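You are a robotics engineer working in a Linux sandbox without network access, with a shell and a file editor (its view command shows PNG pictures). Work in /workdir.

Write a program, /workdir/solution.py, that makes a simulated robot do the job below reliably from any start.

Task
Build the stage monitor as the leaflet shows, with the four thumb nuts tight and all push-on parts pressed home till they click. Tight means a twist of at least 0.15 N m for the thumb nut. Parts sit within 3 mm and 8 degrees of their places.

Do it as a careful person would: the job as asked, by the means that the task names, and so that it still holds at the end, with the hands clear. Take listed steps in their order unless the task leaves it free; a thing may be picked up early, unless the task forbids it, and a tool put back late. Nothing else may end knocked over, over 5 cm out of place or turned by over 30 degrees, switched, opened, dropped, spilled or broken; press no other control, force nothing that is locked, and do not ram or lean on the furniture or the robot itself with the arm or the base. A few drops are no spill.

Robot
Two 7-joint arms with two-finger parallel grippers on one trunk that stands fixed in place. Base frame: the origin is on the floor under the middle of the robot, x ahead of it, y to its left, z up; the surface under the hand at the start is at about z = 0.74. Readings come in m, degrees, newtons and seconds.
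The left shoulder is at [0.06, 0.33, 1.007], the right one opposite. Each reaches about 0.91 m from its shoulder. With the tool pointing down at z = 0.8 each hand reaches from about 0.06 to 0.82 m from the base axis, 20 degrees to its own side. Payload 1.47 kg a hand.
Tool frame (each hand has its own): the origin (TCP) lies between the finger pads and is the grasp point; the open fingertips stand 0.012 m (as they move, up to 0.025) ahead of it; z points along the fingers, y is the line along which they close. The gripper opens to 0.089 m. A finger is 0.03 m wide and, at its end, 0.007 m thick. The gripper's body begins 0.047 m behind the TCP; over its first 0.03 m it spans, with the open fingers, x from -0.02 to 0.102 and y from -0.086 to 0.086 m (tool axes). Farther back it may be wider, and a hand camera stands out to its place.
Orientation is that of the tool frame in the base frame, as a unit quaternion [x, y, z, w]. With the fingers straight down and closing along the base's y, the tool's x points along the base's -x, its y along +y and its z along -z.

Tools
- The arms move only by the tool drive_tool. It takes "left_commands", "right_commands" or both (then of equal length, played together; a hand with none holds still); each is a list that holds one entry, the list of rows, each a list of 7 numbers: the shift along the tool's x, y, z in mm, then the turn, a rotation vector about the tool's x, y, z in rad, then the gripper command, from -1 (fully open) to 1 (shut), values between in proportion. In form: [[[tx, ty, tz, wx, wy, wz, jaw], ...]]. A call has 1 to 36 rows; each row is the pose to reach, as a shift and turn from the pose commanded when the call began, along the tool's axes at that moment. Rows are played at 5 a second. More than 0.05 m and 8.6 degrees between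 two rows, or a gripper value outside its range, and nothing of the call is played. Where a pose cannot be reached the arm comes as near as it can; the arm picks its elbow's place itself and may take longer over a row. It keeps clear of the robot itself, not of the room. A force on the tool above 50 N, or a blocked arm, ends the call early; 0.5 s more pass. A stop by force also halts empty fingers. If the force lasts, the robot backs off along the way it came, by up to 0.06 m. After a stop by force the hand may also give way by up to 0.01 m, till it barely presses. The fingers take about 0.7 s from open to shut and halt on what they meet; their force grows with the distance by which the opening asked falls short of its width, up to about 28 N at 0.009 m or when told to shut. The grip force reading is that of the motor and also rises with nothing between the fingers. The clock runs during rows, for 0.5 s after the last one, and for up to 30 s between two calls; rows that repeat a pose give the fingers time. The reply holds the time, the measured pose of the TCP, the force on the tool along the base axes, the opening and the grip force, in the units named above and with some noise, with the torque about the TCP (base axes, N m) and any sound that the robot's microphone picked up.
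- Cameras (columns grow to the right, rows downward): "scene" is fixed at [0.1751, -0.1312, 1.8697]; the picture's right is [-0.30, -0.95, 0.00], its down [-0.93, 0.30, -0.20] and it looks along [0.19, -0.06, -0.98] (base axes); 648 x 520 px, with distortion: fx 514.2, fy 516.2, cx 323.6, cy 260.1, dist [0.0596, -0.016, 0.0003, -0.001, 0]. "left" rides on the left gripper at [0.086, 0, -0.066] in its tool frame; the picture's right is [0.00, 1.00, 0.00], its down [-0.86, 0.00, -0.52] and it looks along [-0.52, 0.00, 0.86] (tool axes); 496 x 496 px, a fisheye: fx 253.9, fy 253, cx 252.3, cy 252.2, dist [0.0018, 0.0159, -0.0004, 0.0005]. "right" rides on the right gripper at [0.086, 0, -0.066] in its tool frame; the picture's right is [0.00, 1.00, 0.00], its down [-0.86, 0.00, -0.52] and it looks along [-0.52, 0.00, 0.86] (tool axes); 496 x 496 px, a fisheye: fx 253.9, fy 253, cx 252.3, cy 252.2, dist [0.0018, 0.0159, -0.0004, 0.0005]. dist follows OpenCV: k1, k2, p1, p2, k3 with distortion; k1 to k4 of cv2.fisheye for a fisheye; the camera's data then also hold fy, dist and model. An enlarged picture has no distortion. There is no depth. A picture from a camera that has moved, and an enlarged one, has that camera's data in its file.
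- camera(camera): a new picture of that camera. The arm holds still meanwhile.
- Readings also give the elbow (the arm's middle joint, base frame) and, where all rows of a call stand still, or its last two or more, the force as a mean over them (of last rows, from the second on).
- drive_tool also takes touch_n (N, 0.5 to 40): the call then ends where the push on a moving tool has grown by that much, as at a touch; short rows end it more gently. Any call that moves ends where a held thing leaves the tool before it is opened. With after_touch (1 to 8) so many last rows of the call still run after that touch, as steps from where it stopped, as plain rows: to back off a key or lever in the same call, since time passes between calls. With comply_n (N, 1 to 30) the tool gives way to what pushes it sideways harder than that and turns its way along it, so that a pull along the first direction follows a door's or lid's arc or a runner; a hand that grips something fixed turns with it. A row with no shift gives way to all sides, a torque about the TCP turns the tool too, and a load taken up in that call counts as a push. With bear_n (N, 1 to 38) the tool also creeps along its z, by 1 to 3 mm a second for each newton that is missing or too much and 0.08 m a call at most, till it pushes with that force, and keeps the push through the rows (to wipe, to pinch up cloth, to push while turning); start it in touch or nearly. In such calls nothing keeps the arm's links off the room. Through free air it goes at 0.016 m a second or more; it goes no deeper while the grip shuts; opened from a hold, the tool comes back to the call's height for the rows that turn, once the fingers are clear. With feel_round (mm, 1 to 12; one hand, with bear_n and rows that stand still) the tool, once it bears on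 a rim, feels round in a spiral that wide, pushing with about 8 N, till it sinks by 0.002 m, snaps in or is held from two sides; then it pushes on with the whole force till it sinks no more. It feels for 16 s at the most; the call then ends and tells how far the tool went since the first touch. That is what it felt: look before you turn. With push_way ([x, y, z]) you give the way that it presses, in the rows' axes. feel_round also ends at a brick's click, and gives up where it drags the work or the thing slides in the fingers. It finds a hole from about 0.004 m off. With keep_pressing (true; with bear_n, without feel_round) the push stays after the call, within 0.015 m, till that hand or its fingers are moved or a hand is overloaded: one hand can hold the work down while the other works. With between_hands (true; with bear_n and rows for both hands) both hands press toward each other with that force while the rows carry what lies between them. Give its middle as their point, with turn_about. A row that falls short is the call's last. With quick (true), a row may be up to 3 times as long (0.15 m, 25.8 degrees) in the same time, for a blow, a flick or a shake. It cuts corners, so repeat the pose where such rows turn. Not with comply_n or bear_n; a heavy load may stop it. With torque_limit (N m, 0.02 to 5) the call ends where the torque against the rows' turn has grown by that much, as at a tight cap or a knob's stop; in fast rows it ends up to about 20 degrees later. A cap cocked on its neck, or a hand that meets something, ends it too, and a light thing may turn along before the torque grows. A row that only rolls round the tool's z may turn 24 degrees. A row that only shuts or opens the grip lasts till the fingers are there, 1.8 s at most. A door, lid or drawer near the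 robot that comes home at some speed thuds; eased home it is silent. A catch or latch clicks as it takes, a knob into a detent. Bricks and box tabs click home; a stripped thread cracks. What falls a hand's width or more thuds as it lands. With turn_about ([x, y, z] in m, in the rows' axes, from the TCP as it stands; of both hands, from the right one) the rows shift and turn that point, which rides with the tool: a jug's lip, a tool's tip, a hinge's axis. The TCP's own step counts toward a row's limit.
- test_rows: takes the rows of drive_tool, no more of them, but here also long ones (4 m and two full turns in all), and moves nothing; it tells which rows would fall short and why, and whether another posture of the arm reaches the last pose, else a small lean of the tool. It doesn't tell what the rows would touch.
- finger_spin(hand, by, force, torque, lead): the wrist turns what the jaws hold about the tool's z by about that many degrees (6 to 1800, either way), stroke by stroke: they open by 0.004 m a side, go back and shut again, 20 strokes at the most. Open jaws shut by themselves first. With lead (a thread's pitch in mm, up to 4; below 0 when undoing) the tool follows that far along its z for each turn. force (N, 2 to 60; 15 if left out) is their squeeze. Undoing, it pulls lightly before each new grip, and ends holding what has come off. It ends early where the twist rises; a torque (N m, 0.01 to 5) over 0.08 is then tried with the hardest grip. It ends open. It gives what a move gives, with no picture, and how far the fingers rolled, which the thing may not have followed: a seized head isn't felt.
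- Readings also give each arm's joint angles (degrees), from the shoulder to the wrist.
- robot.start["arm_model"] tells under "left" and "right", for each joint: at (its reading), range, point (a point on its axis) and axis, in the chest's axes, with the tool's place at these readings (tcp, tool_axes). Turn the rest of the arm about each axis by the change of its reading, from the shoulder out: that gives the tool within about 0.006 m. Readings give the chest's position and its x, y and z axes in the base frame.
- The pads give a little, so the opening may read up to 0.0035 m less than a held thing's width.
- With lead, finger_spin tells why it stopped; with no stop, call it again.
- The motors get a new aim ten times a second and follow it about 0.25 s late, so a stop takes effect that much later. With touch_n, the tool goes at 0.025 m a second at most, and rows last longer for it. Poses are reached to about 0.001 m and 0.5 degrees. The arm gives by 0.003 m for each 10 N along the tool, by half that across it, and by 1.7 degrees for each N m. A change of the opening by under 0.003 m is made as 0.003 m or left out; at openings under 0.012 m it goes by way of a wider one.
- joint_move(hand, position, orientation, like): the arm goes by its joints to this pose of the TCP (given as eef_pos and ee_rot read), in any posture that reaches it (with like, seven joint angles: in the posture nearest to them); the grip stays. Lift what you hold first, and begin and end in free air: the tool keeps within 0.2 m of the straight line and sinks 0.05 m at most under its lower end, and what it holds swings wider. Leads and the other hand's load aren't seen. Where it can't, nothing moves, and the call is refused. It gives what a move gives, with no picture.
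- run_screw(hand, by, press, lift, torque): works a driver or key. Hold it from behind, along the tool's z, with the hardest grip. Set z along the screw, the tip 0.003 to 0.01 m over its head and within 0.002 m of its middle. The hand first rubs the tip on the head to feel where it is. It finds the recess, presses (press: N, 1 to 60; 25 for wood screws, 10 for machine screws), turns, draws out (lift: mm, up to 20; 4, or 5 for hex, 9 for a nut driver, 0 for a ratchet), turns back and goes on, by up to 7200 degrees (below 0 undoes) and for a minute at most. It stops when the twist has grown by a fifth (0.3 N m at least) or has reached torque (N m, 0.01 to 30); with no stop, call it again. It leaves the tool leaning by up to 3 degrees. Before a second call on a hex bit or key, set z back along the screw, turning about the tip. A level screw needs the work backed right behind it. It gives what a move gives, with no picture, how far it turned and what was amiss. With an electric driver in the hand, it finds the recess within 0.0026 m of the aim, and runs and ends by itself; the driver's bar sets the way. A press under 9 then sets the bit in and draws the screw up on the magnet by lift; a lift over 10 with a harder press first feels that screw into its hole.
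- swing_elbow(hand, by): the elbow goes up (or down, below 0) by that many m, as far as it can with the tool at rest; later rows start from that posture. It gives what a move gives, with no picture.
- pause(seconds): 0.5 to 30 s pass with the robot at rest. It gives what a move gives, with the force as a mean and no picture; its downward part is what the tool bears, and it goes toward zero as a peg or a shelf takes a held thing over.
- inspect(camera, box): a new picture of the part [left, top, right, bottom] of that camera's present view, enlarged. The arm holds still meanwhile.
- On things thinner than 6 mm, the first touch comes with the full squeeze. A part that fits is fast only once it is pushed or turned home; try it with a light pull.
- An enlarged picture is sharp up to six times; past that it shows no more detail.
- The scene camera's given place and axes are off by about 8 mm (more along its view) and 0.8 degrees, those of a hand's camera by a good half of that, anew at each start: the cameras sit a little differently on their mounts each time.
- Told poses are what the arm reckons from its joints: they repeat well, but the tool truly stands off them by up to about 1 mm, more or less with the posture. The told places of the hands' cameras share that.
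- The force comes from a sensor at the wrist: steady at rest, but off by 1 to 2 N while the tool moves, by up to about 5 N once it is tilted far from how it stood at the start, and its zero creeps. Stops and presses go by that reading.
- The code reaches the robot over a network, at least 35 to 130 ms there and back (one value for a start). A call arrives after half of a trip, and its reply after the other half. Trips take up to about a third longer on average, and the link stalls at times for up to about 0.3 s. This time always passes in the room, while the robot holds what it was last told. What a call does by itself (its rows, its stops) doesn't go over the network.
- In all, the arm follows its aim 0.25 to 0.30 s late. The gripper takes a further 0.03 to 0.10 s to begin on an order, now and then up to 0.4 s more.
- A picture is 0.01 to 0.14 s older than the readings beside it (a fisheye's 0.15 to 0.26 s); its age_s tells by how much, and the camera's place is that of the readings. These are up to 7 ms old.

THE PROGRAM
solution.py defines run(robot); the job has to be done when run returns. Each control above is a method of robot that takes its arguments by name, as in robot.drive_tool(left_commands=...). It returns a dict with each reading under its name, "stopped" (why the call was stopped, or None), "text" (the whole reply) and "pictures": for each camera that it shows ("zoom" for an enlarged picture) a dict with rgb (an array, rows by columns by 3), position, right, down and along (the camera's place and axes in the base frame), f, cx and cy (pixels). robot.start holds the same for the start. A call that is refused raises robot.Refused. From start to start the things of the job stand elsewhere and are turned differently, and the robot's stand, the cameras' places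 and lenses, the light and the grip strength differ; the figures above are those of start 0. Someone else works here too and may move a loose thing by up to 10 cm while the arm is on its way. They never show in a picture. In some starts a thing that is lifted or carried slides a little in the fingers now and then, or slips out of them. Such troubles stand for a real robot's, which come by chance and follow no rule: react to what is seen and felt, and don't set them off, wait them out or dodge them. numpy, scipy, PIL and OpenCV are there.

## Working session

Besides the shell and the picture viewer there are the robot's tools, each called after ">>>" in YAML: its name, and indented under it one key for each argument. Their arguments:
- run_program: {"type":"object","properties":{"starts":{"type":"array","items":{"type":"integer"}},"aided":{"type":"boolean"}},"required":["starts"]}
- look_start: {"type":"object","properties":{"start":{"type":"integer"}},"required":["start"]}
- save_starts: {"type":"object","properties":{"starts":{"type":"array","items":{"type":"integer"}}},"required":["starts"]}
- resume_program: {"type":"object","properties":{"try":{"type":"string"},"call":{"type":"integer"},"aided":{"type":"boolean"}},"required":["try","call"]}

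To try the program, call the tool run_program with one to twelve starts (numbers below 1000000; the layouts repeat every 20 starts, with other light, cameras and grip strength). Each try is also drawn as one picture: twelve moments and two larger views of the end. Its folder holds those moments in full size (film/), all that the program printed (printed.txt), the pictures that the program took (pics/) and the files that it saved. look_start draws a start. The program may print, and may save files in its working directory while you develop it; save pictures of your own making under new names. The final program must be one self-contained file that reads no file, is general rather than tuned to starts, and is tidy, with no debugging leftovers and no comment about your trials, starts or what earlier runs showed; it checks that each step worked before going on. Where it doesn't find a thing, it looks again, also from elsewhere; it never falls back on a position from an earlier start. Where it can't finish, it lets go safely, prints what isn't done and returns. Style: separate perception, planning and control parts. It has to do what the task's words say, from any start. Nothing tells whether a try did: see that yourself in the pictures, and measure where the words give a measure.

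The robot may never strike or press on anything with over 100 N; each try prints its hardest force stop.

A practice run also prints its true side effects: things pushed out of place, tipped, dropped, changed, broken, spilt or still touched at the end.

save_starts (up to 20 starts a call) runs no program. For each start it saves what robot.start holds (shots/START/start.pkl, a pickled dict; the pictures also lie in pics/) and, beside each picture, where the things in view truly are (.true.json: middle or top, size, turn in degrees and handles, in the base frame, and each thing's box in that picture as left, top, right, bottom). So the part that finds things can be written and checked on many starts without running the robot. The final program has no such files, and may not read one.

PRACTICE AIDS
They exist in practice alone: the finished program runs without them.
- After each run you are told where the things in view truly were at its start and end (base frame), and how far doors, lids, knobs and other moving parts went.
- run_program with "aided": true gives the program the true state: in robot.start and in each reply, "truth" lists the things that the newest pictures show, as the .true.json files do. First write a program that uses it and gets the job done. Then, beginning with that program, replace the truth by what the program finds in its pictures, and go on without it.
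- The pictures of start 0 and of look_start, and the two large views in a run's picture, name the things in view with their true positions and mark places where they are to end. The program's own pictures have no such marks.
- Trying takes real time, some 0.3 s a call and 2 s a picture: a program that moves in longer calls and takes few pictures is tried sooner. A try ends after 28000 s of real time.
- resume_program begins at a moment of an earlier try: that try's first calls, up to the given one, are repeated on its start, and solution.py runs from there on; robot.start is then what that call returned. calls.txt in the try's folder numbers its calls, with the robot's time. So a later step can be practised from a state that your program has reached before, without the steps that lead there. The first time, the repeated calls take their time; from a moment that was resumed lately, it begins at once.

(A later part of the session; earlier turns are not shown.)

```bash
cd /workdir; cat src/c2_find.py src/c3_bench.py
```

```text
def plan_view(view, centre, half, grain):
    """The picture laid on the level plane through centre, and where it shows that plane."""
    count = int(np.ceil(half / grain))
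    ticks = (np.arange(4 * count + 2) - 2 * count - 0.5) * grain / 2
    x, y = np.meshgrid(ticks, ticks)
    points = view.camera.local(centre + np.dstack([x, y, np.zeros_like(x)]))
    pixels = view.pixels(points)
    rgb = cv2.resize(view.colours(pixels), None, fx=0.5, fy=0.5, interpolation=cv2.INTER_AREA)
    return rgb, view.frames(pixels[::2, ::2]) & view.unhidden(points[::2, ::2], 5 * MM)


def edge_directions(rgb, tone):
    """Per pixel a complex number of size up to 1: the way out of the tone's material.

    Where the tone has no sign, the two sides are alike, so the angle is doubled.
    """
    layers = np.maximum(tone.measure(rgb), tone.least)
    down, right = np.gradient(cv2.GaussianBlur(np.float32(layers), (0, 0), 1.1), axis=(0, 1))
    slope = -(right + 1j * down)
    if not tone.signed:
        squared = (slope ** 2).mean(-1)
        return squared / (abs(squared) + 0.012 ** 2)
    return slope / np.hypot(abs(slope), 0.02)


def resting_poses(kind, rest, centre):
    """The kind in every heading, with its middle over centre, at rest on the level of centre."""
    tilt, lift = rest
    span = 360 if tilt % 180 else kind.symmetry
    count = int(np.ceil(np.radians(span) * kind.size / (2.4 * kind.grain))) or 1
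    for yaw in np.arange(count) * span / count:
        R = turn_z(yaw) @ turn([np.radians(tilt), 0, 0])
        foot = 0 if kind is CABINET else (kind.corners @ R.T)[:, 2].min()
        yield Pose(centre - np.r_[(R @ kind.middle)[:2], foot - lift * MM], R)


def stencils(kind, pose, eye, plane, wing):
    """By tone, the edge directions that the kind would show in a plan view round plane."""
    def laid_flat(points):
        points = pose(points)
        flat = eye + (points - eye) * (plane[2] - eye[2]) / (points[:, 2:] - eye[2]) - plane
        return (flat[:, 0] + 1j * flat[:, 1]) / kind.grain

    patches = [patch for patch in kind.looks(pose) if patch.shows_to(pose.local(eye))]
    drawn = {patch.tone: np.zeros((2 * wing + 1,) * 2, complex) for patch in patches}
    for patch in patches:
        points, outward = outline(patch.pieces, pose.local(eye), kind.grain, patch.behind)
        at = laid_flat(points)
        along = laid_flat(points + np.cross(unit(points - pose.local(eye)), outward) * MM) - at
        cells = [np.clip(np.rint(v).astype(int) + wing, 0, 2 * wing) for v in (at.imag, at.real)]
        across = 1j * along / abs(along)
        np.add.at(drawn[patch.tone], tuple(cells), across if patch.tone.signed else across ** 2)
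    total = sum(abs(stencil).sum() for stencil in drawn.values())
    return {tone: stencil / total for tone, stencil in drawn.items()}


def two_layers(image):
    return np.float32(np.dstack([image.real, image.imag]))


def match(kind, view, centre, radius, least, rests=None):
    """Guesses at the kind in the square round centre whose outlines score at least so much."""
    plane = centre + UP * max(kind.middle[2], 0)
    wing = int(1.5 * kind.size / kind.grain) + 2
    rgb, shown = plan_view(view, plane, radius + wing * kind.grain, kind.grain)
    main = kind.patches[0].tone
    if main.signed and (shown & (main.measure(rgb) > main.least + 0.08)).sum() < 20:
        return []
    fields = {tone: two_layers(edge_directions(rgb, tone) * shown)
              for tone in {patch.tone for patch in (*kind.patches, *kind.lying)}}
    guesses = []
    for rest in rests or kind.rests:
        poses = list(resting_poses(kind, rest, centre))
        scores = np.array([
            sum(cv2.matchTemplate(fields[tone], two_layers(stencil), cv2.TM_CCORR)
                for tone, stencil in stencils(kind, pose, view.camera.p, plane, wing).items())
            for pose in poses])
        peaks = scores >= ndimage.maximum_filter(scores, (9, 7, 7), mode=("wrap", "nearest", "nearest"))
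        for k, i, j in np.argwhere(peaks & (scores > least)):
            shift = (np.array([j, i]) - scores.shape[1] // 2) * kind.grain
            guesses.append(Thing(kind, poses[k].shifted([*shift, 0]), scores[k, i, j]))
    return sorted(guesses, key=lambda guess: -guess.support)


def match_circle(kind, view, centre):
    """For each blob that may be the plate's circle, leaning any way, the poses that would explain it."""
    (tone, radius, height), eye, found = kind.circle, view.camera.p, []
    rgb, shown = plan_view(view, centre, 0.28, kind.grain)
    blobs = np.uint8(shown & (tone.measure(rgb) > tone.least + 0.08))
    for contour in cv2.findContours(blobs, cv2.RETR_LIST, cv2.CHAIN_APPROX_NONE)[0]:
        if cv2.contourArea(contour) < (radius * MM / kind.grain) ** 2:
            continue
        points = centre + np.c_[contour[:, 0] - len(rgb) // 2, np.zeros(len(contour))] * kind.grain
        sight = Pose(eye, turn_onto(UP, unit(points.mean(0) - eye)))
        rays = sight.local(points)
        rays /= rays[:, 2:]
        middle, (minor, major), angle = cv2.fitEllipse(np.float32(rays[:, :2]))
        radii = np.linalg.norm(((rays - np.r_[middle, 1]) @ turn_z(angle))[:, :2] / (minor, major), axis=1)
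        place, slant = np.r_[middle, 1] * 2 * radius * MM / major, np.arccos(min(minor / major, 1))
        if radii.std() < 0.03 and TABLE - 0.03 < sight(place)[2] < CABINET_TOP + 0.06:
            turns = [turn_z(angle) @ turn((0, np.pi + lean, 0)) @ turn_z(spin)
                     for lean in (slant, -slant) for spin in range(0, kind.symmetry, 15)]
            found.append([sight @ Pose(place, R) @ Pose(-UP * height * MM) for R in turns])
    return found


def refine(thing, views, reach, rise=1.5):
    """A thing at rest, fitted to the views; it may be higher or lower than thought by rise mm."""
    lean = 8 if 15 < thing.tilt < 165 else 1 if thing.kind.hold else 0
    return adjust(thing, views, Pose(thing.middle), (10, 10, rise, lean, lean, 8), reach)


def identify(kind, view, point, level, rests):
    """Fits of the kind, at rest on that level, where a close view shows the point; best first."""
    fits, ray = [], point - view.camera.p
    for rest in rests:
        height = next(resting_poses(kind, rest, UP * level))(kind.middle)[2]
        centre = point + ray * (height - point[2]) / ray[2]
        guesses = match(kind, view, np.r_[centre[:2], level], 0.008 + kind.size / 5, 0.2, [rest])
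        fits += [refine(guess, [view], 2.2 * kind.grain) for guess in guesses[:3]
                 if guess.support > guesses[0].support - 0.15]
    return sorted(fits, key=oddness)


def oddness(thing):
    """Lower for a better fit; of two that look alike, the one that is the right way up wins."""
    return thing.tilt / 1800 - thing.support


def mouth_contrast(thing, view):
    """How clearly the mouth of the underside shows anywhere near the middle of that face."""
    centres = block(*[np.arange(-3.5, 3.6, 0.2)] * 2, (0,))[:, None]
    inner, outer = (ANY.measure(view.colours(view.project(thing.pose(centres + ring(radius, 0)))))
                    for radius in thing.kind.mouth)
    return np.percentile(np.linalg.norm(inner - outer, axis=-1), 40, axis=1).max()


def is_reversed(thing, view):
    """Whether the end of a small part that a close view shows is in fact its other one."""
    slant = angle_between(thing.pose.axis, view.camera.p - thing.middle)
    if not thing.kind.mouth or 62 < slant < 118:
        return False
    if slant < 90:
        return mouth_contrast(thing.reversed, view) > 0.21
    return mouth_contrast(thing, view) < 0.17


def triangulate(thing, views, level):
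    """The thing in whatever pose agrees best with close views from several sides."""
    kind, starts = thing.kind, [thing]
    steepest = max(tilt for tilt, _ in (*kind.rests, *kind.tumbles))
    rests = [(tilt, 0) for tilt in range(0, 181, 20) if tilt < steepest + 20]
    for view in views:
        for fit in identify(kind, view, thing.middle, level, rests)[:3]:
            nearer = unit(view.camera.p - fit.middle)
            starts += [Thing(kind, fit.pose.shifted(nearer * step * MM)) for step in (0, 6, 12, 20)]
    fits = [adjust(start, views, Pose(start.middle), (5, 5, 5, 15, 15, 15), 4 * MM) for start in starts]
    return min(fits, key=oddness)


def find_leaflet(views, cabinet):
    """The leaflet that stands behind the cabinet, known by its white margins, or None."""
    grain, half = 4 * MM, 0.32
    centre = cabinet.at_height(TABLE).p + (0.14 + half, 0, 0)
    margins = False
    for view in views:
        rgb, shown = plan_view(view, centre, half, grain)
        level = rgb.min(-1)
        grey = shown & (level > 0.8 * rgb.max(-1)) & (level > 0.6 * WOOD.min())
        busy = cv2.morphologyEx(np.log(level + 20), cv2.MORPH_GRADIENT, np.ones((3, 3))) > 0.15
        thin = level > 1.25 * cv2.morphologyEx(level, cv2.MORPH_OPEN, np.ones((9, 9)))
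        margins |= grey & busy & thin
    groups = ndimage.label(ndimage.binary_dilation(margins, iterations=2))[0] * margins
    sizes = np.bincount(groups.ravel())[1:]
    if not len(sizes) or sizes.max() < 300:
        return None
    cells = np.argwhere(groups == sizes.argmax() + 1)[:, ::-1] - len(margins) // 2
    points = centre + np.c_[cells * grain, np.zeros(len(cells))]

    def foot(heading):
        local = points @ turn_z(heading)
        return local[local[:, 0] < np.percentile(local[:, 0], 0.3) + 0.012]

    heading = max(np.arange(-35, 35.1, 0.5), key=lambda heading: len(foot(heading)))
    low, high = foot(heading).min(0), foot(heading).max(0)
    return Thing(LEAFLET, Pose(R=turn_z(heading)) @ Pose((low[0], (low[1] + high[1]) / 2, TABLE)))


class Camera:
    """The camera of one hand, with what has been learnt about its mount and its colours."""

    def __init__(self, robot, side):
        self.robot, self.side = robot, side
        self.mount, self.gains = np.zeros(6), np.ones(3)
        self.wide = None

    def glance(self, tool, gap):
        picture = self.robot.camera(camera=self.side)["pictures"][self.side]
        self.wide = View(picture, tool, gap, self.mount, self.gains)
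        return self.wide

    def zoom(self, point, half):
        """An enlarged view of a ball round the point, from where the last glance was taken."""
        wide, edge = self.wide, len(self.wide.rgb)
        seen = wide.camera.local(point)
        pixels = wide.pixels(seen + ring(half / MM, 0) @ turn_onto(UP, unit(seen)).T)
        radius = np.clip(np.ptp(pixels, axis=0).max() / 2, 0.07 * edge, 0.36 * edge)
        centre = np.clip((pixels.min(0) + pixels.max(0)) / 2, radius, edge - radius)
        box = [int(value) for value in (*(centre - radius), *(centre + radius))]
        picture = self.robot.inspect(camera=self.side, box=box)["pictures"]["zoom"]
        return View(picture, wide.tool, wide.gap, self.mount, self.gains)

    def close_up(self, thing):
        return self.zoom(thing.middle, thing.kind.size + 0.015)


FAINT_SUPPORT, AMPLE_SUPPORT = 0.35, 0.75


def clash(a, b, view):
    """Whether two things lay claim to the same spot of a picture."""
    def within(thing, other):
        core = view.project(thing.pose(thing.kind.core))
        return any(beyond_hull(view.project(piece), core) < 0 for piece in other.pieces)

    return (a.kind is b.kind or a.kind.size <= b.kind.size) and within(a, b) or (
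        (a.kind is b.kind or b.kind.size < a.kind.size) and within(b, a))


class Bench:
    """What is known of the table: the cabinet, the leaflet, the trays and the parts."""

    def __init__(self):
        self.cabinet, self.leaflet, self.area = None, None, None
        self.cabinet_lost = False  # the last look did not show it where it was
        self.trays = {}
        self.loose = []
        self.doubts = []  # loose things that are still to be seen from other sides
        self.phantoms = []  # what other sides did not bear out
        self.built = []  # the kind and seat of each part that is in place

    def seat(self, place):
        return self.cabinet @ Pose(np.array(place) * MM)

    @property
    def fitted(self):
        return [Thing(kind, self.seat(place)) for kind, place in self.built]

    @property
    def tall(self):
        return [Thing(CABINET, self.cabinet), *filter(None, [self.leaflet])]

    def pieces(self, without=None):
        if self.cabinet is None:
            return []
        things = [*self.tall, *self.trays.values(), *self.loose, *self.fitted]
        return [self.area.pose(KEEP_OUT),
                *(piece for thing in things if thing is not without for piece in thing.pieces)]

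    def of_kind(self, kind):
        return [thing for thing in self.loose if thing.kind is kind]

    def missing(self, kind):
        return kind.count - sum(thing.kind is kind for thing in self.loose + self.fitted)

    def forget(self, thing):
        self.loose = [other for other in self.loose if other is not thing]

    def distrust(self, thing):
        """Forgets a thing that could not be taken; the next search passes over an unlikely one."""
        self.forget(thing)
        if thing.has_tumbled:
            self.phantoms.append(replace(thing, support=0))

    def level(self, point):
        """The height of the surface under a point."""
        if Thing(CABINET, self.cabinet).covers(point):
            return CABINET_TOP
        tray = self.trays.get(TRAYS["left" if self.cabinet.local(point)[1] > 0 else "right"])
        return TRAY_FLOOR if tray is None or tray.covers(point) else TABLE

    def sight_cabinet(self, view, point, in_front=(), guesses=()):
        """Takes the cabinet's pose anew, so that it agrees with this camera round the point.

        It is looked for near where it was and at the guesses. Tells whether the view bears it out.
        """
        was = Pose(self.cabinet.at_height(CABINET_TOP).p, turn_z(self.cabinet.heading))
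        hiding = [was.local(piece) for thing in (*self.fitted, *in_front) for piece in thing.pieces]
        kind = replace(CABINET, patches=[replace(patch, behind=hiding) for patch in CABINET.patches])

        def fit(pose, shift, spin, reach):
            return adjust(Thing(kind, pose), [view], Pose(pose(was.local(point))),
                          (shift, shift, 1, 0, 0, spin), reach * MM)

        def better(now, start, margin):
            moved = fit(fit(start, 8, 3, 16).pose, 4, 2, 5)
            return moved if moved.support > now.support + margin else now

        now = better(fit(was, 2, 0.5, 3), was, 0.03)
        if now.support < 0.8:
            for start in [*guesses, *map(was.shifted, ring(14, 0, count=6))]:
                now = better(now, start, 0.12)
        self.cabinet_lost = now.support < 0.5
        if not self.cabinet_lost:
            self.cabinet = now.pose
        return not self.cabinet_lost

    def shows_seated(self, camera, kind, place):
        """Whether a close view shows the part straight in its seat, if not yet home."""
        seat = self.seat(place)
        view = camera.close_up(Thing(kind, seat))
        starts = [Thing(kind.seated, seat.shifted(UP * rise))
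                  for rise in np.arange(0, kind.play + 5 * MM, 2.5 * MM)]
        fits = [adjust(start, [view], Pose(start.middle), (2, 2, 1.5, 1, 1, 1), 4 * MM) for start in starts]

        def offset(thing):
            return seat.local(thing.middle) - kind.middle

        fit = max(fits, key=lambda thing: thing.support - np.hypot(*offset(thing)[:2]) / 0.02)
        return (fit.support > kind.least_support and fit.tilt < 6
                and np.hypot(*offset(fit)[:2]) < 3.5 * MM and offset(fit)[2] < kind.play + MM)

    def in_plain_view(self, thing, view):
        """Whether the thing is in the work area, near enough, and hidden by nothing large."""
        middle, seen = thing.middle, view.camera.local(thing.middle)
        ray = np.linspace(middle, view.camera.p, 80)
        hidden = any(other.covers(ray[ray[:, 2] < other.top[2]]).any() for other in self.tall
                     if other.kind is LEAFLET or middle[2] < CABINET_TOP - 0.03)
        return (self.area.covers(middle) and not hidden
                and angle_between(middle - view.camera.p, -UP) < 48
                and view.frames(view.pixels(seen)) and view.unhidden(seen, 0.01))

    def find_tray(self, camera, kind, centre):
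        guesses = match(kind, camera.wide, np.r_[centre[:2], TABLE], 0.14, 0.3)[:3]
        if guesses:
            view = camera.close_up(guesses[0])
            tray = best(refine(guess, [view], 0.008, rise=0.5) for guess in guesses)
            if tray.support > 0.25:
                self.trays[kind] = tray

    def check(self, camera):
        """Forgets the loose things that are no longer where they were."""
        for thing in self.loose:
            if self.in_plain_view(thing, camera.wide):
                now = refine(thing, [camera.close_up(thing)], 4 * MM, rise=1)
                if now.support < 0.5 * thing.support:
                    self.forget(thing)

    def search_racks(self, camera):
        """A bar can only stand upright in its rack."""
        for tray in self.trays.values():
            for seat in tray.kind.seats:
                guess = Thing(BAR, tray.pose @ Pose(np.array(seat) * MM))
                if self.missing(BAR) and self.in_plain_view(guess, camera.wide):
                    view = camera.close_up(guess)
                    thing = best(refine(Thing(BAR, guess.pose @ Pose((0, aside * MM, 0))), [view],
                                        2 * MM, rise=1) for aside in (0, -2, 2, -4, 4))
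                    if thing.support > 0.6:
                        self.admit(thing, camera.wide)

    def search_leaning(self, camera, kind, centre):
        """A plate that has fallen may rest on other things at any height and slope."""
        for poses in match_circle(kind, camera.wide, centre):
            guesses = [Thing(kind, pose) for pose in poses]
            if self.in_plain_view(guesses[0], camera.wide):
                view = camera.close_up(guesses[0])
                thing = best(adjust(guess, [view], Pose(guess.middle), (8, 8, 15, 10, 10, 10), 10 * MM)
                             for guess in guesses)
                if thing.support > FAINT_SUPPORT:
                    self.doubts.append(thing)

    def search(self, camera, kind, centre, thorough):
        """Looks for missing things of the kind on the level of centre, in the squares round it."""
        if kind is BAR:
            self.search_racks(camera)
        if not self.missing(kind):
            return
        half, wide, rests = 0.125, camera.wide, [*kind.rests, *kind.tumbles * thorough]
        guesses = [guess for x, y in itertools.product((-half, half), repeat=2)
                   for guess in match(kind, wide, centre + (x, y, 0), half, 0.3, rests)]
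        on_top = centre[2] > CABINET_TOP - 0.01
        looks, tried, faint = self.missing(kind) + 5, [], []
        for guess in sorted(guesses, key=lambda guess: -guess.support):
            if len(tried) == looks or not self.missing(kind):
                break
            known = [thing for thing in self.loose + self.fitted + self.phantoms
                     if thing.kind is kind or thing.support > AMPLE_SUPPORT
                     and (thing.kind.size < 0.05 or not on_top)]
            level = self.level(guess.pose(kind.core))
            if ((level == CABINET_TOP) == on_top and self.in_plain_view(guess, wide)
                    and not any(clash(guess, other, wide) for other in known + tried)):
                tried.append(guess)
                for thing in identify(kind, camera.close_up(guess), guess.middle, level, rests)[:1]:
                    if thing.support > AMPLE_SUPPORT and not thorough:
                        self.admit(thing, wide)
                    elif thing.support > FAINT_SUPPORT:
                        faint.append(thing)
        self.doubts += sorted(faint, key=lambda thing: -thing.support)[:self.missing(kind) + 1]

    def admit(self, thing, view):
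        """Takes the thing in, in place of any that explain the same spot less well."""
        rivals = [other for other in self.loose if clash(thing, other, view)]
        rivals += [other for other in self.fitted
                   if np.linalg.norm(other.middle - thing.middle) < 8 * MM and other.kind is not GASKET]
        if self.missing(thing.kind) and all(other.support < thing.support - 0.1 for other in rivals):
            self.loose = [other for other in self.loose if other not in rivals] + [thing]
```

```bash
cd /workdir; cat src/e_hand.py src/f_scout.py
```

```text
# ======================================================================================
# Control
# ======================================================================================

class Hand:
    """Moves one arm and its gripper, and keeps their latest readings."""

    def __init__(self, robot, side):
        self.robot, self.side = robot, side
        self.arm, self.camera = Arm(robot.start, side), Camera(robot, side)
        self.jaw, self.clicks, self.parked = -1.0, 0, False
        self.read(robot.start)
        self.aim = self.pose  # the pose that was last commanded

    def read(self, reply):
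        self.pose = Pose(reply[f"{self.side}_eef_pos"],
                         Rotation.from_quat(reply[f"{self.side}_ee_rot"]).as_matrix())
        self.joints = np.array(reply[f"{self.side}_joint angles"])
        self.gap = reply[f"{self.side}_finger_gap"]
        self.clicks += sum(text.count("snap") for text in reply["text"].splitlines()
                           if text.startswith("heard"))

    def order(self, control, aim, **arguments):
        """Calls a control that leads to aim, if that is known; tells why it stopped early, if so."""
        try:
            reply = getattr(self.robot, control)(**arguments)
        except self.robot.Refused as refusal:
            if control == "joint_move":
                self.arm.refusals.append(aim.p)
            raise Refusal(f"the {self.side} arm refused a move: {refusal}") from refusal
        self.read(reply)
        stopped = reply["stopped"] or ("out of reach" if "out of reach" in reply["text"] else "")
        self.aim = self.pose if stopped or aim is None else aim
        return stopped

    def drive(self, poses, **options):
        """Goes through the poses; tells why it stopped early, if so."""
        empty = self.jaw < 1 or self.gap < 3 * MM
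        while poses:
            batch = poses[:36]
            steps = [self.aim.inverse() @ pose for pose in batch]
            rows = [[*(step.p / MM).tolist(), *Rotation.from_matrix(step.R).as_rotvec().tolist(),
                     self.jaw] for step in steps]
            stopped = self.order("drive_tool", None if "bear_n" in options else batch[-1],
                                 **{f"{self.side}_commands": [rows]}, **options)
            if empty and "left the tool" in stopped:
                # What open fingers have pressed on counts as held till they leave it.
                nearest = np.argmin([np.linalg.norm(pose.p - self.pose.p) for pose in batch])
                poses, empty = poses[nearest:], False
            elif stopped:
                return stopped
            else:
                poses = poses[36:]
        return ""

    def expect(self, stopped, *reasons):
        """Tells whether a move stopped early for one of the reasons; any other is a mishap."""
        if stopped and not any(reason in stopped for reason in reasons):
            raise Mishap(f"the {self.side} hand's move ended early: {stopped}")
        return bool(stopped)

    def follow(self, poses):
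        """Goes through the poses in free air and comes to rest."""
        goal = poses[-1]
        for tolerance in (1.5 * MM, 6 * MM):
            self.expect(self.drive([*poses, goal]))
            if np.linalg.norm(self.pose.p - goal.p) < tolerance:
                return
            # A push leaves the commanded pose off the one that was read; in free air they agree.
            self.aim, poses = self.pose, line(self.pose, goal, 0.03)
        raise Mishap(f"the {self.side} hand fell short of its aim")

    def glide(self, goal, step=0.03):
        self.follow(line(self.aim, goal, step))

    def swing(self, goal, joints):
        self.expect(self.order("joint_move", goal, hand=self.side, like=joints.tolist(),
                               position=goal.p.tolist(),
                               orientation=Rotation.from_matrix(goal.R).as_quat().tolist()))

    def feel(self, goal, force, step=3 * MM):
        """Moves toward the goal till it is there or pushes with the force; tells if it touched."""
        stopped = self.drive([*line(self.aim, goal, step), goal], touch_n=force)
        return self.expect(stopped, "changed by as much", "passed its limit")

    def feel_round(self, force, radius):
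        """Bears down and circles till the load drops into its hole."""
        self.drive([self.aim] * 3, bear_n=force, feel_round=radius / MM,
                   push_way=(-UP @ self.aim.R).tolist())

    def push_down(self, force):
        """Pushes slowly up to the force or, with None, up to the arm's own limit of 50 N."""
        poses = [self.aim.shifted(-UP * depth) for depth in np.linspace(0, 0.045, 36)]
        stopped = self.drive(poses, **({"touch_n": force} if force else {}))
        self.expect(stopped, "changed by as much", "passed its limit", "blocked")

    def set_gap(self, gap):
        self.jaw = float(np.clip(1 - 2 * gap / FULL_GAP, -1, 1))
        self.drive([self.aim] * 2)

    def holds(self, grip):
        return self.jaw == 1 and abs(self.gap - grip.width + MM) < 3.5 * MM

    def screw(self, torque, pitch):
        """Turns what is between the fingers clockwise for a while; tells if the torque was reached."""
        stopped = self.order("finger_spin", None, hand=self.side, by=1800, force=15, torque=torque,
                             lead=pitch)
        self.jaw = float(np.clip(1 - 2 * self.gap / FULL_GAP, -1, 1))
        return self.expect(stopped, "torque asked")

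    def look(self):
        self.order("pause", self.aim, seconds=0.5)
        return self.camera.glance(self.pose, self.gap)

    @property
    def shape(self):
        return hand_shape(round(self.gap, 3))

    @property
    def is_low(self):
        return self.pose(self.shape)[:, 2].min() < SWING_HEIGHT - 0.01


class Crew:
    """Both hands; moves them about the bench, one at a time."""

    def __init__(self, robot, bench):
        self.bench = bench
        self.hands = {side: Hand(robot, side) for side in TRAYS}
        self.planner = Planner({side: hand.arm for side, hand in self.hands.items()}, bench)
        self.working = self.hands["right"]

    @property
    def clicks(self):
        return sum(hand.clicks for hand in self.hands.values())

    def call(self, side):
        """The hand of that side, with the other one out of its way."""
        for hand in self.hands.values():
            if hand.side != side and not hand.parked:
                self.swing(hand, *self.planner.parking(hand.side))
                hand.parked = True
        self.working = self.hands[side]
        self.working.parked = False
        return self.working

    def carry(self, hand, goal, joints, load=()):
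        """Goes to the goal over whatever is in the way; load holds points of what the hand holds."""
        shape = np.vstack([hand.shape, np.reshape(load, (-1, 3))])
        hand.follow(self.planner.route(hand.side, hand.aim, hand.joints, goal, joints, shape))

    def lower(self, hand, goal, joints, load=()):
        """Like carry, but feels its way down at the end; tells whether it touched something."""
        self.carry(hand, goal.shifted(UP * 0.03), joints, load)
        return hand.feel(goal, 8, 5 * MM)

    def rise(self, hand):
        if hand.is_low:
            self.carry(hand, *self.planner.gate(hand.side, hand.aim, round(hand.gap, 3)))

    def back_off(self, hand):
        """Draws a hand gently out of what it has met: upward, or else back along its fingers."""
        for way in (UP, -hand.pose.axis):
            if not hand.is_low or not hand.feel(hand.pose.shifted(way * 0.04), 15, 5 * MM):
                return

    def swing(self, hand, goal, joints):
        self.rise(hand)
        hand.swing(goal, joints)

    def approach(self, stance, gap):
        """Brings the empty hand well above the stance, with that opening."""
        hand = self.call(stance.side)
        self.rise(hand)
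        hand.set_gap(gap)
        hand.swing(*self.planner.gate(stance.side, stance.tool, gap))
        return hand

    def look_at(self, target, heading, height, side=None):
        """A camera after a look down on the target, or None if no arm can get there."""
        for side in [side] if side else self.planner.sides(target):
            if vantage := self.planner.vantage(side, target, heading, height):
                hand = self.call(side)
                with suppress(Refusal):
                    self.swing(hand, *vantage)
                    hand.look()
                    return hand.camera
        return None

    def look_round(self, target, count):
        """Yields a camera after each of so many close looks at the target from different sides."""
        cameras = (self.look_at(target, heading, max(target[2] + 0.15, 0.955))
                   for heading in (180, 60, -60, 120, -120, 0))
        return itertools.islice(filter(None, cameras), count)


# ======================================================================================
# The job
# ======================================================================================

class Scout:
    """Sends the hands' cameras round the table to find what is on it."""

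    # In the base frame: x, y, the tool's heading and the hand.
    OVERVIEWS = [(0.5, -0.25, 180, "right"), (0.45, -0.2, -90, "right"), (0.5, 0.1, 180, "left"),
                 (0.45, -0.5, 180, "right")]
    # Over the cabinet: the way along it, the tool's heading and its height.
    CALIBRATION_VIEWS = [(0, 180, 1.05), (-0.07, -90, 0.98), (0.05, 0, 1.05), (0.07, 90, 0.98),
                         (-0.05, -135, 1.0)]
    # From a tray's middle: ahead, away from the cabinet, the tool's heading and its height.
    TRAY_VIEWS = [(0, 0.03, 180, 1.05), (0, 0, 0, 1.0), (-0.1, 0.15, 180, 1.0), (0.1, 0.15, 180, 1.0),
                  (0.14, -0.1, 180, 1.0), (-0.14, -0.1, 90, 1.0), (0, 0, -90, 0.96)]
    # From the cabinet's middle: ahead, to the left and the tool's heading.
    CABINET_VIEWS = [(0, 0, 180), (0, 0, 0), (-0.15, -0.07, 180), (-0.15, 0.07, 180),
                     (0.15, -0.05, -90), (0.15, 0.05, 90)]

    def __init__(self, crew):
        self.crew, self.bench = crew, crew.bench
        self.calibrated = set()

    def get_bearings(self):
        """Finds the cabinet, calibrates both cameras on it, and finds the trays and the parts."""
        for side in TRAYS:
            if side not in self.calibrated:
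                if not self.calibrated:
                    self.find_cabinet()
                self.calibrate(side)
                self.survey_tray(SEARCH_ORDER, side, self.TRAY_VIEWS[0], thorough=False)
        self.find(SEARCH_ORDER)

    def find_cabinet(self):
        bench = self.bench
        for x, y, heading, side in self.OVERVIEWS:
            centre = np.array([x, y, CABINET_TOP])
            camera = self.crew.look_at(centre, heading, 1.1, side)
            guesses = match(CABINET, camera.wide, centre, 0.22, 0.2 if bench.built else 0.35) if camera else []
            poses = [guess.pose for guess in guesses[:4]]
            if poses and not self.calibrated:
                bench.cabinet, bench.area = poses[0], Thing(WORK_AREA, poses[0])
                return
            poses = [pose for pose in poses if abs(wrap(pose.heading - bench.cabinet.heading)) < 60]
            if poses and bench.sight_cabinet(camera.wide, bench.cabinet.p, guesses=poses):
                return
        raise Mishap("the cabinet is not to be seen")

    def calibrate(self, side):
        """Learns how the camera sits on its mount, and where the cabinet is, from several sides."""
        bench, hand, wides, views = self.bench, self.crew.call(side), [], []
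        hand.set_gap(0)
        hand.camera.mount = np.zeros(6)
        for along, heading, height in self.CALIBRATION_VIEWS:
            if camera := self.crew.look_at(bench.cabinet((0, along, 0)), heading, height, side):
                if not wides:
                    camera.gains = camera.wide.gains = colour_gains(camera.wide, bench.cabinet)
                wides.append(camera.wide)
                views += [camera.zoom(bench.cabinet((0, y, 0)), 0.11) for y in (-0.075, 0.075)]
        mount, cabinet, support = calibrate(views, bench.cabinet, 2 * MM if self.calibrated else 10 * MM)
        if np.median(support) < 0.4:
            self.calibrated.clear()
            raise Mishap(f"the {side} camera does not show the cabinet clearly")
        hand.camera.mount, bench.cabinet = mount, cabinet
        bench.leaflet = bench.leaflet or find_leaflet(wides, cabinet)
        self.calibrated.add(side)

    def find(self, kinds, near=None):
        """Looks round till no part of these kinds is missing, in the likeliest places first."""
        def missing(side=None):
            return any(self.bench.missing(kind) for kind in kinds if side in (None, kind.side))

        for heading in (180, 0):
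            if near is not None and missing():
                level = self.bench.level(near)
                self.survey(kinds, np.r_[near[:2], level], heading, level + 0.25)
        views = self.TRAY_VIEWS if near is not None else [*self.TRAY_VIEWS[1:], self.TRAY_VIEWS[0]]
        skipped = []
        for side, view in itertools.product(TRAYS, views):
            if missing(side):
                self.survey_tray(kinds, side, view)
            else:
                skipped.append((side, view))
        for x, y, heading in self.CABINET_VIEWS:
            if missing():
                target = self.bench.cabinet((x, y, 0))
                self.survey(kinds, np.r_[target[:2], self.bench.level(target)], heading, 1.05)
        for side, view in skipped:
            if missing():
                self.survey_tray(kinds, side, view)
        self.bench.phantoms.clear()

    def survey_tray(self, kinds, side, view, thorough=True):
        bench, outward = self.bench, 1 if side == "left" else -1
        ahead, away, heading, height = view
        tray = bench.trays.get(TRAYS[side])
        middle = tray.pose.p if tray else bench.area.pose((0, 0.3 * outward, 0))
        target = np.array([middle[0] + ahead, middle[1] + away * outward, TRAY_FLOOR])
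        if camera := self.crew.look_at(target, heading, height, side):
            if tray is None or view is self.TRAY_VIEWS[0]:
                bench.find_tray(camera, TRAYS[side], middle)
            self.search(kinds, camera, target, thorough)

    def survey(self, kinds, target, heading, height):
        if camera := self.crew.look_at(target, heading, height):
            self.search(kinds, camera, target, thorough=True)

    def search(self, kinds, camera, target, thorough):
        """Searches the camera's view round the target for missing parts of these kinds.

        A thorough search also takes in the cabinet's top and things that have tumbled.
        Parts of other kinds are noted where they are plain to see.
        """
        bench = self.bench
        near_cabinet = np.linalg.norm((target - bench.cabinet.p)[:2]) < 0.25
        bench.check(camera)
        for kind in SEARCH_ORDER:
            sought = thorough and kind in kinds
            if sought or kind.side == camera.side:
                bench.search(camera, kind, np.r_[target[:2], TRAY_FLOOR], sought)
            if sought and kind.circle and bench.missing(kind):
                bench.search_leaning(camera, kind, target)
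            if sought and near_cabinet:
                bench.search(camera, kind, bench.cabinet.at_height(CABINET_TOP).p, sought)
        doubts, bench.doubts, wide = bench.doubts, [], camera.wide
        for doubt in sorted(doubts, key=lambda doubt: -doubt.support):
            if (doubt.kind in kinds and bench.missing(doubt.kind)
                    and not any(clash(doubt, thing, wide) for thing in bench.loose)):
                self.study(doubt, wide)

    def study(self, doubt, wide):
        """Takes in a thing that one view suggests, if close looks from three sides bear it out."""
        views = [camera.close_up(doubt) for camera in self.crew.look_round(doubt.middle, 3)]
        thing = triangulate(doubt, views, self.bench.level(doubt.middle)) if views else doubt
        unlikely = thing.has_tumbled and not thing.kind.circle
        if thing.support > thing.kind.least_support + 0.18 * unlikely:
            self.bench.admit(thing, wide)
        else:
            self.bench.phantoms.append(replace(doubt, support=0))

    def confirm(self, kind, place):
        """Whether a look from one side or another shows the part in its seat."""
        for _ in range(2):
            sighted = False
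            for camera in self.crew.look_round(self.bench.seat(place).p, 3):
                sighted |= self.bench.sight_cabinet(camera.wide, self.bench.seat(place).p)
                if self.bench.shows_seated(camera, kind, place):
                    return True
            if sighted:
                break
            self.find_cabinet()
        return False
```

```bash
cd /workdir; cat src/g_job.py
```

```text
@dataclass
class Load:
    """A part in a hand, and the move that it is on."""
    hand: Hand
    move: Move
    gripped: Pose  # in the tool's frame, as the fingers shut on it
    held: Pose  # likewise, as it was last seen

    @property
    def kind(self):
        return self.move.thing.kind

    @property
    def thing(self):
        return Thing(self.kind, self.hand.pose @ self.held)

    @property
    def is_held(self):
        return self.hand.holds(self.move.grip)

    @property
    def shape(self):
        return self.held(skin(self.kind.solid, 0.008))


class Carrier:
    """Takes loose parts up and puts them down, in their seats or elsewhere."""

    def __init__(self, crew, scout):
        self.crew, self.scout, self.bench, self.planner = crew, scout, crew.bench, crew.planner
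        self.load, self.last_seen = None, None

    def fetch(self, kind, place):
        """Takes up a part of the kind in a grip that can bring it to its seat."""
        for _ in range(5):
            self.scout.find([kind], self.last_seen)
            things, seat = self.bench.of_kind(kind), self.bench.seat(place)
            if not things:
                raise Mishap("it is nowhere to be seen")
            if move := self.planner.to_seat(things, seat):
                return self.pick(move)
            for thing in things if kind is BAR else ():
                if moves := self.planner.relay(thing, seat):
                    self.pick(moves[0])
                    return self.hand_over(moves[1])
            self.rearrange(things, seat)
        raise Mishap("it still lies awkwardly")

    def rearrange(self, things, seat):
        """Lays one of the things so that it is easier to take, or else takes a neighbour away."""
        neighbours = [other for other in self.bench.loose if other not in things
                      and np.linalg.norm(other.middle - things[0].middle)
                      < other.kind.size + things[0].kind.size + 0.01]
        for thing in things + neighbours:
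            goal = seat if thing in things else self.bench.seat(thing.kind.seats[0])
            if move := self.planner.detour(thing, goal):
                self.pick(move)
                self.set_down(move.aim, move.put.joints)
                return self.scout.find([thing.kind], self.last_seen)
        self.last_seen = things[0].middle
        self.bench.distrust(things[0])
        raise Mishap("no hand can get a grip on it")

    def sight(self, hand, thing, views):
        """The thing as a new look shows it, together with earlier views if they agree."""
        hand.look()
        views.append(hand.camera.close_up(thing))
        now = refine(thing, views, 4 * MM)
        if now.support < 0.7 * thing.support:
            now = best([now, refine(now, views[-1:], 3 * MM, rise=0.3)])
        if now.support < max(0.55 * thing.support, 0.3):
            raise Mishap("it is no longer where it was")
        return Thing(thing.kind, now.pose, thing.support)

    def pick(self, move):
        """Comes down on a loose thing, following it by sight, and grips it."""
        thing, grip, views = move.thing, move.grip, []
        hold = thing.pose(move.hold)

        def tool_for(now):
            twist = now.pose.R @ thing.pose.R.T
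            spin = turn_z(np.degrees(np.arctan2(twist[1, 0] - twist[0, 1], twist[0, 0] + twist[1, 1])))
            return Pose(now.pose(move.hold), spin) @ move.pick.tool.shifted(-hold)

        self.last_seen = thing.middle
        hand = self.crew.approach(move.pick, grip.gap)
        try:
            now = self.sight(hand, thing, views)
            clear = thing.top[2] - hold[2] + grip.depth + 0.012
            if self.crew.lower(hand, tool_for(now).shifted(UP * clear), move.pick.joints):
                raise Mishap("the hand met something on the way down")
            now = self.sight(hand, now, views)
        finally:
            self.bench.forget(thing)
        if is_reversed(now, views[-1]):
            self.bench.loose.append(now.reversed)
            raise Mishap("it lies the other way up")
        tool = tool_for(now)
        if hand.feel(tool.shifted(UP * move.pick.lift), 5):
            if hand.pose.p[2] > tool.p[2] + 3.5 * MM:
                raise Mishap("the fingers met something on the way down")
            hand.glide(hand.pose.shifted(UP * MM))
        self.grip(hand, now, move)

    def grip(self, hand, thing, move):
        """Shuts the fingers on the thing, which centres it between them."""
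        hand.set_gap(0)
        if not hand.holds(move.grip):
            hand.set_gap(move.grip.gap)
            self.bench.distrust(thing)
            raise Mishap("the fingers did not close on it")
        held = hand.pose.inverse() @ thing.pose
        held = held.shifted((0, -held(move.hold)[1], 0))
        self.load = Load(hand, move, held, held)

    def lower(self, pose, joints):
        """Takes the load to that pose; tells whether it touched something on the way down."""
        load = self.load
        touched = self.crew.lower(load.hand, pose @ load.held.inverse(), joints, load.shape)
        self.check_load()
        return touched

    def check_load(self):
        if not self.load.is_held:
            raise Mishap("it slipped out of the fingers")

    def sight_load(self, spread, margin=0.3):
        """Takes anew how the load sits in the fingers, from where the hand has just looked.

        That it has slid far is believed only if this fits better by the margin.
        """
        load = self.load
        thing = Thing(load.kind, load.hand.pose @ load.gripped)
        view = load.hand.camera.close_up(thing)
        pivot = load.hand.pose @ Pose(load.move.grip.on_pad)
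        now = adjust(thing, [view], pivot, spread, 3 * MM)
        if now.support < 0.55:
            slid = best(adjust(Thing(load.kind, thing.pose.shifted(-UP * slide * MM)), [view], pivot,
                               np.multiply(spread, 2), 5 * MM) for slide in (0, 3, 6))
            if now.support < 0.3 or slid.support > now.support + margin:
                now = slid
        if now.support < 0.3:
            raise Mishap("it has shifted in the fingers")
        load.held = load.hand.pose.inverse() @ now.pose

    def let_go(self):
        load, self.load = self.load, None
        self.last_seen = load.thing.middle
        load.hand.set_gap(load.move.grip.gap)

    def set_down(self, pose, joints):
        """Lays the load down at that pose, or on whatever it meets above it."""
        if not self.lower(pose.shifted(UP * 0.012), joints):
            self.load.hand.feel(self.load.hand.aim.shifted(-UP * 0.016), 4)
        self.let_go()

    def put_back(self):
        """Empties the hand: a part that it still holds goes back to where it lay."""
        if self.load and not self.load.is_held:
            self.let_go()
        if load := self.load:
            pose, joints = load.move.thing.pose, load.move.pick.joints
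            if pose.p[2] > SWING_HEIGHT:
                pose, joints = self.planner.spare_place(load.hand.side, load.thing, load.held)
            self.crew.call(load.hand.side)
            self.set_down(pose, joints)

    def hand_over(self, move):
        """Holds up the bar that is in one hand, and takes it with the other."""
        giver, hand = self.load, self.crew.hands[move.pick.side]
        self.crew.carry(giver.hand, giver.move.put.tool, giver.move.put.joints, giver.shape)
        self.check_load()
        giver.hand.look()
        self.sight_load((3, 1, 1, 10, 3, 1))
        giver.hand.glide(giver.move.aim @ giver.held.inverse())
        standoff, thing, views = move.pick.tool @ Pose((0, 0, -0.09)), giver.thing, []
        hand.parked = False
        hand.set_gap(move.grip.gap)
        hand.swing(standoff, move.pick.joints)
        try:
            for back in (0.03, 0):
                hand.look()
                views.append(hand.camera.close_up(thing))
                thing = adjust(thing, views, move.pick.tool, (3, 3, 3, 4, 2, 2), 4 * MM)
                if hand.feel(thing.pose @ move.grip.tool @ Pose((0, 0, -back)), 5, 5 * MM):
                    raise Mishap("the taking hand met something")
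            self.grip(hand, thing, move)
        except Mishap:
            hand.glide(standoff)
            raise
        giver.hand.set_gap(giver.move.grip.gap)
        giver.hand.glide(giver.hand.aim @ Pose((0, 0, -0.07)))
        self.crew.call(hand.side)

    def insert(self, place):
        """Lets the load down into its seat and lets go."""
        load, bench = self.load, self.bench
        hand, kind, put = load.hand, load.kind, load.move.put
        aim = bench.cabinet.inverse() @ load.move.aim
        for attempt in range(5):
            if self.lower((bench.cabinet @ aim).shifted(UP * (kind.entry + 0.006)), put.joints):
                hand.glide(hand.pose.shifted(UP * 0.01))
            if not bench.sight_cabinet(hand.look(), bench.seat(place).p, [load.thing]):
                raise Mishap("the cabinet is not where it was")
            self.sight_load((2, 1, 1, 1.5, 4, 3), 0.05 if attempt % 2 else 0.3)
            tool = bench.cabinet @ aim @ load.held.inverse()
            enough = tool.p[2] + min(max(put.lift, kind.proud) + (2.5 + attempt) * MM, kind.play)
            hand.glide(tool.shifted(UP * (kind.entry + 0.003)))
            hand.feel(tool.shifted(UP * (put.lift - 1.5 * MM)), 4, 2 * MM)
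            if hand.pose.p[2] > enough and (attempt or kind is not GASKET):
                hand.feel_round(8, 3 * MM)
            self.check_load()
            if hand.pose.p[2] < enough:
                return self.let_go()
            hand.glide(hand.pose.at_height(tool.p[2] + kind.entry + 0.006))
        raise Mishap("it does not go into its seat")


class Builder:
    """Works through the leaflet: has each part put in its seat, fastens it and checks it."""

    TRIES = 9
    NUT_TORQUE, NUT_PITCH = 0.22, 0.8  # N m, and mm a turn
    PUSHES = (22, 38, None)  # N

    def __init__(self, robot):
        self.bench = Bench()
        self.crew = Crew(robot, self.bench)
        self.scout, self.planner = Scout(self.crew), self.crew.planner
        self.carrier = Carrier(self.crew, self.scout)
        self.to_do = [(kind, place) for kind in LEAFLET_ORDER for place in kind.seats]
        self.clicks_before = 0

    def build(self):
        if not self.persist("looking round", self.scout.get_bearings):
            return
        for step in list(self.to_do):
            if self.persist(step[0].name, self.fit, *step):
                self.to_do.remove(step)
            elif step not in self.bench.built:
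                return

    def persist(self, name, task, *step):
        """Tries a task, each time a little differently, till it works; tells whether it did."""
        for attempt in range(self.TRIES):
            self.planner.daring = 0.5 * attempt
            try:
                if attempt:
                    self.recover(step)
                task(*step)
                return True
            except Mishap as mishap:
                print(f"{name}: {mishap}")
        return False

    def recover(self, step):
        """Frees the hands after a mishap, and finds out whether the step's part is in its seat."""
        self.carrier.put_back()
        self.crew.back_off(self.crew.working)
        if step in self.bench.built and not self.scout.confirm(*step):
            self.bench.built.remove(step)
        elif self.bench.cabinet_lost:
            self.scout.find_cabinet()

    def fit(self, kind, place):
        if (kind, place) not in self.bench.built:
            self.carrier.fetch(kind, place)
            self.clicks_before = self.crew.clicks
            self.carrier.insert(place)
            self.bench.built.append((kind, place))
        if kind.press_gap is not None:
            self.fasten(kind, place)
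        self.crew.rise(self.crew.working)
        self.examine(kind, place)

    def examine(self, kind, place):
        hand = self.crew.working
        if not (self.bench.sight_cabinet(hand.look(), self.bench.seat(place).p)
                and self.bench.shows_seated(hand.camera, kind, place)):
            raise Mishap("it is not to be seen in its seat")

    def fasten(self, kind, place):
        """Screws or presses home the part that stands in its seat, and gauges it by touch.

        A nut gets a second turn from a new grip, at the height that the gauge gives.
        """
        stance, seat = self.planner.pressing(kind, place, self.crew.working.side), self.bench.seat(place)
        hand = self.crew.approach(stance, kind.press_gap)
        self.examine(kind, place)
        home = stance.tool.shifted(self.bench.seat(place).p - seat.p)
        self.crew.carry(hand, home.shifted(UP * (kind.play + 0.01)), stance.joints)
        proud = self.gauge(hand, home)
        for _ in range(2 if kind is NUT else 1):
            if kind is NUT:
                self.tighten(hand, home.shifted(UP * proud))
            else:
                self.press(hand)
            hand.glide(hand.pose.at_height(home.p[2] + proud + 5 * MM))
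            home = hand.aim.at_height(home.p[2])
            hand.set_gap(kind.press_gap)
            proud = self.gauge(hand, home)
        if kind is not NUT and self.crew.clicks == self.clicks_before:
            raise Mishap("it did not click")
        if proud > 3 * MM:
            raise Mishap(f"it stands {proud / MM:.0f} mm too high")

    def gauge(self, hand, home):
        """How far above the pose home the fingertips touch what is under them."""
        if not hand.feel(hand.aim.at_height(home.p[2] - 5 * MM), 4, 2 * MM):
            raise Mishap("the fingertips do not find it")
        return hand.pose.p[2] - home.p[2]

    def press(self, hand):
        """Pushes harder and harder till the part has clicked."""
        for force in self.PUSHES:
            hand.push_down(force)
            if self.crew.clicks > self.clicks_before:
                return

    def tighten(self, hand, top):
        """Runs a nut down and tightens it; at top the shut fingertips touch it."""
        hand.glide(top.shifted(UP * 5 * MM))
        hand.set_gap(NUT.width + 0.01)
        tool = top.shifted(-UP * 6 * MM)
        if hand.feel(tool, 5) and hand.pose.p[2] > tool.p[2] + 3 * MM:
            raise Mishap("the fingers do not get round it")
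        if not any(hand.screw(self.NUT_TORQUE, self.NUT_PITCH) for _ in range(4)):
            raise Mishap("it turns without getting tight")

    def stand_clear(self):
        self.carrier.put_back()
        for hand in self.crew.hands.values():
            self.crew.rise(hand)


def run(robot):
    builder = Builder(robot)
    builder.build()
    builder.persist("letting go", builder.stand_clear)
    for kind, place in builder.to_do:
        state = "in its seat but not shown to be fast" if (kind, place) in builder.bench.built else "not fitted"
        print(f"Not done: the {kind.name} at {place[:2]} mm on the cabinet is {state}.")
```

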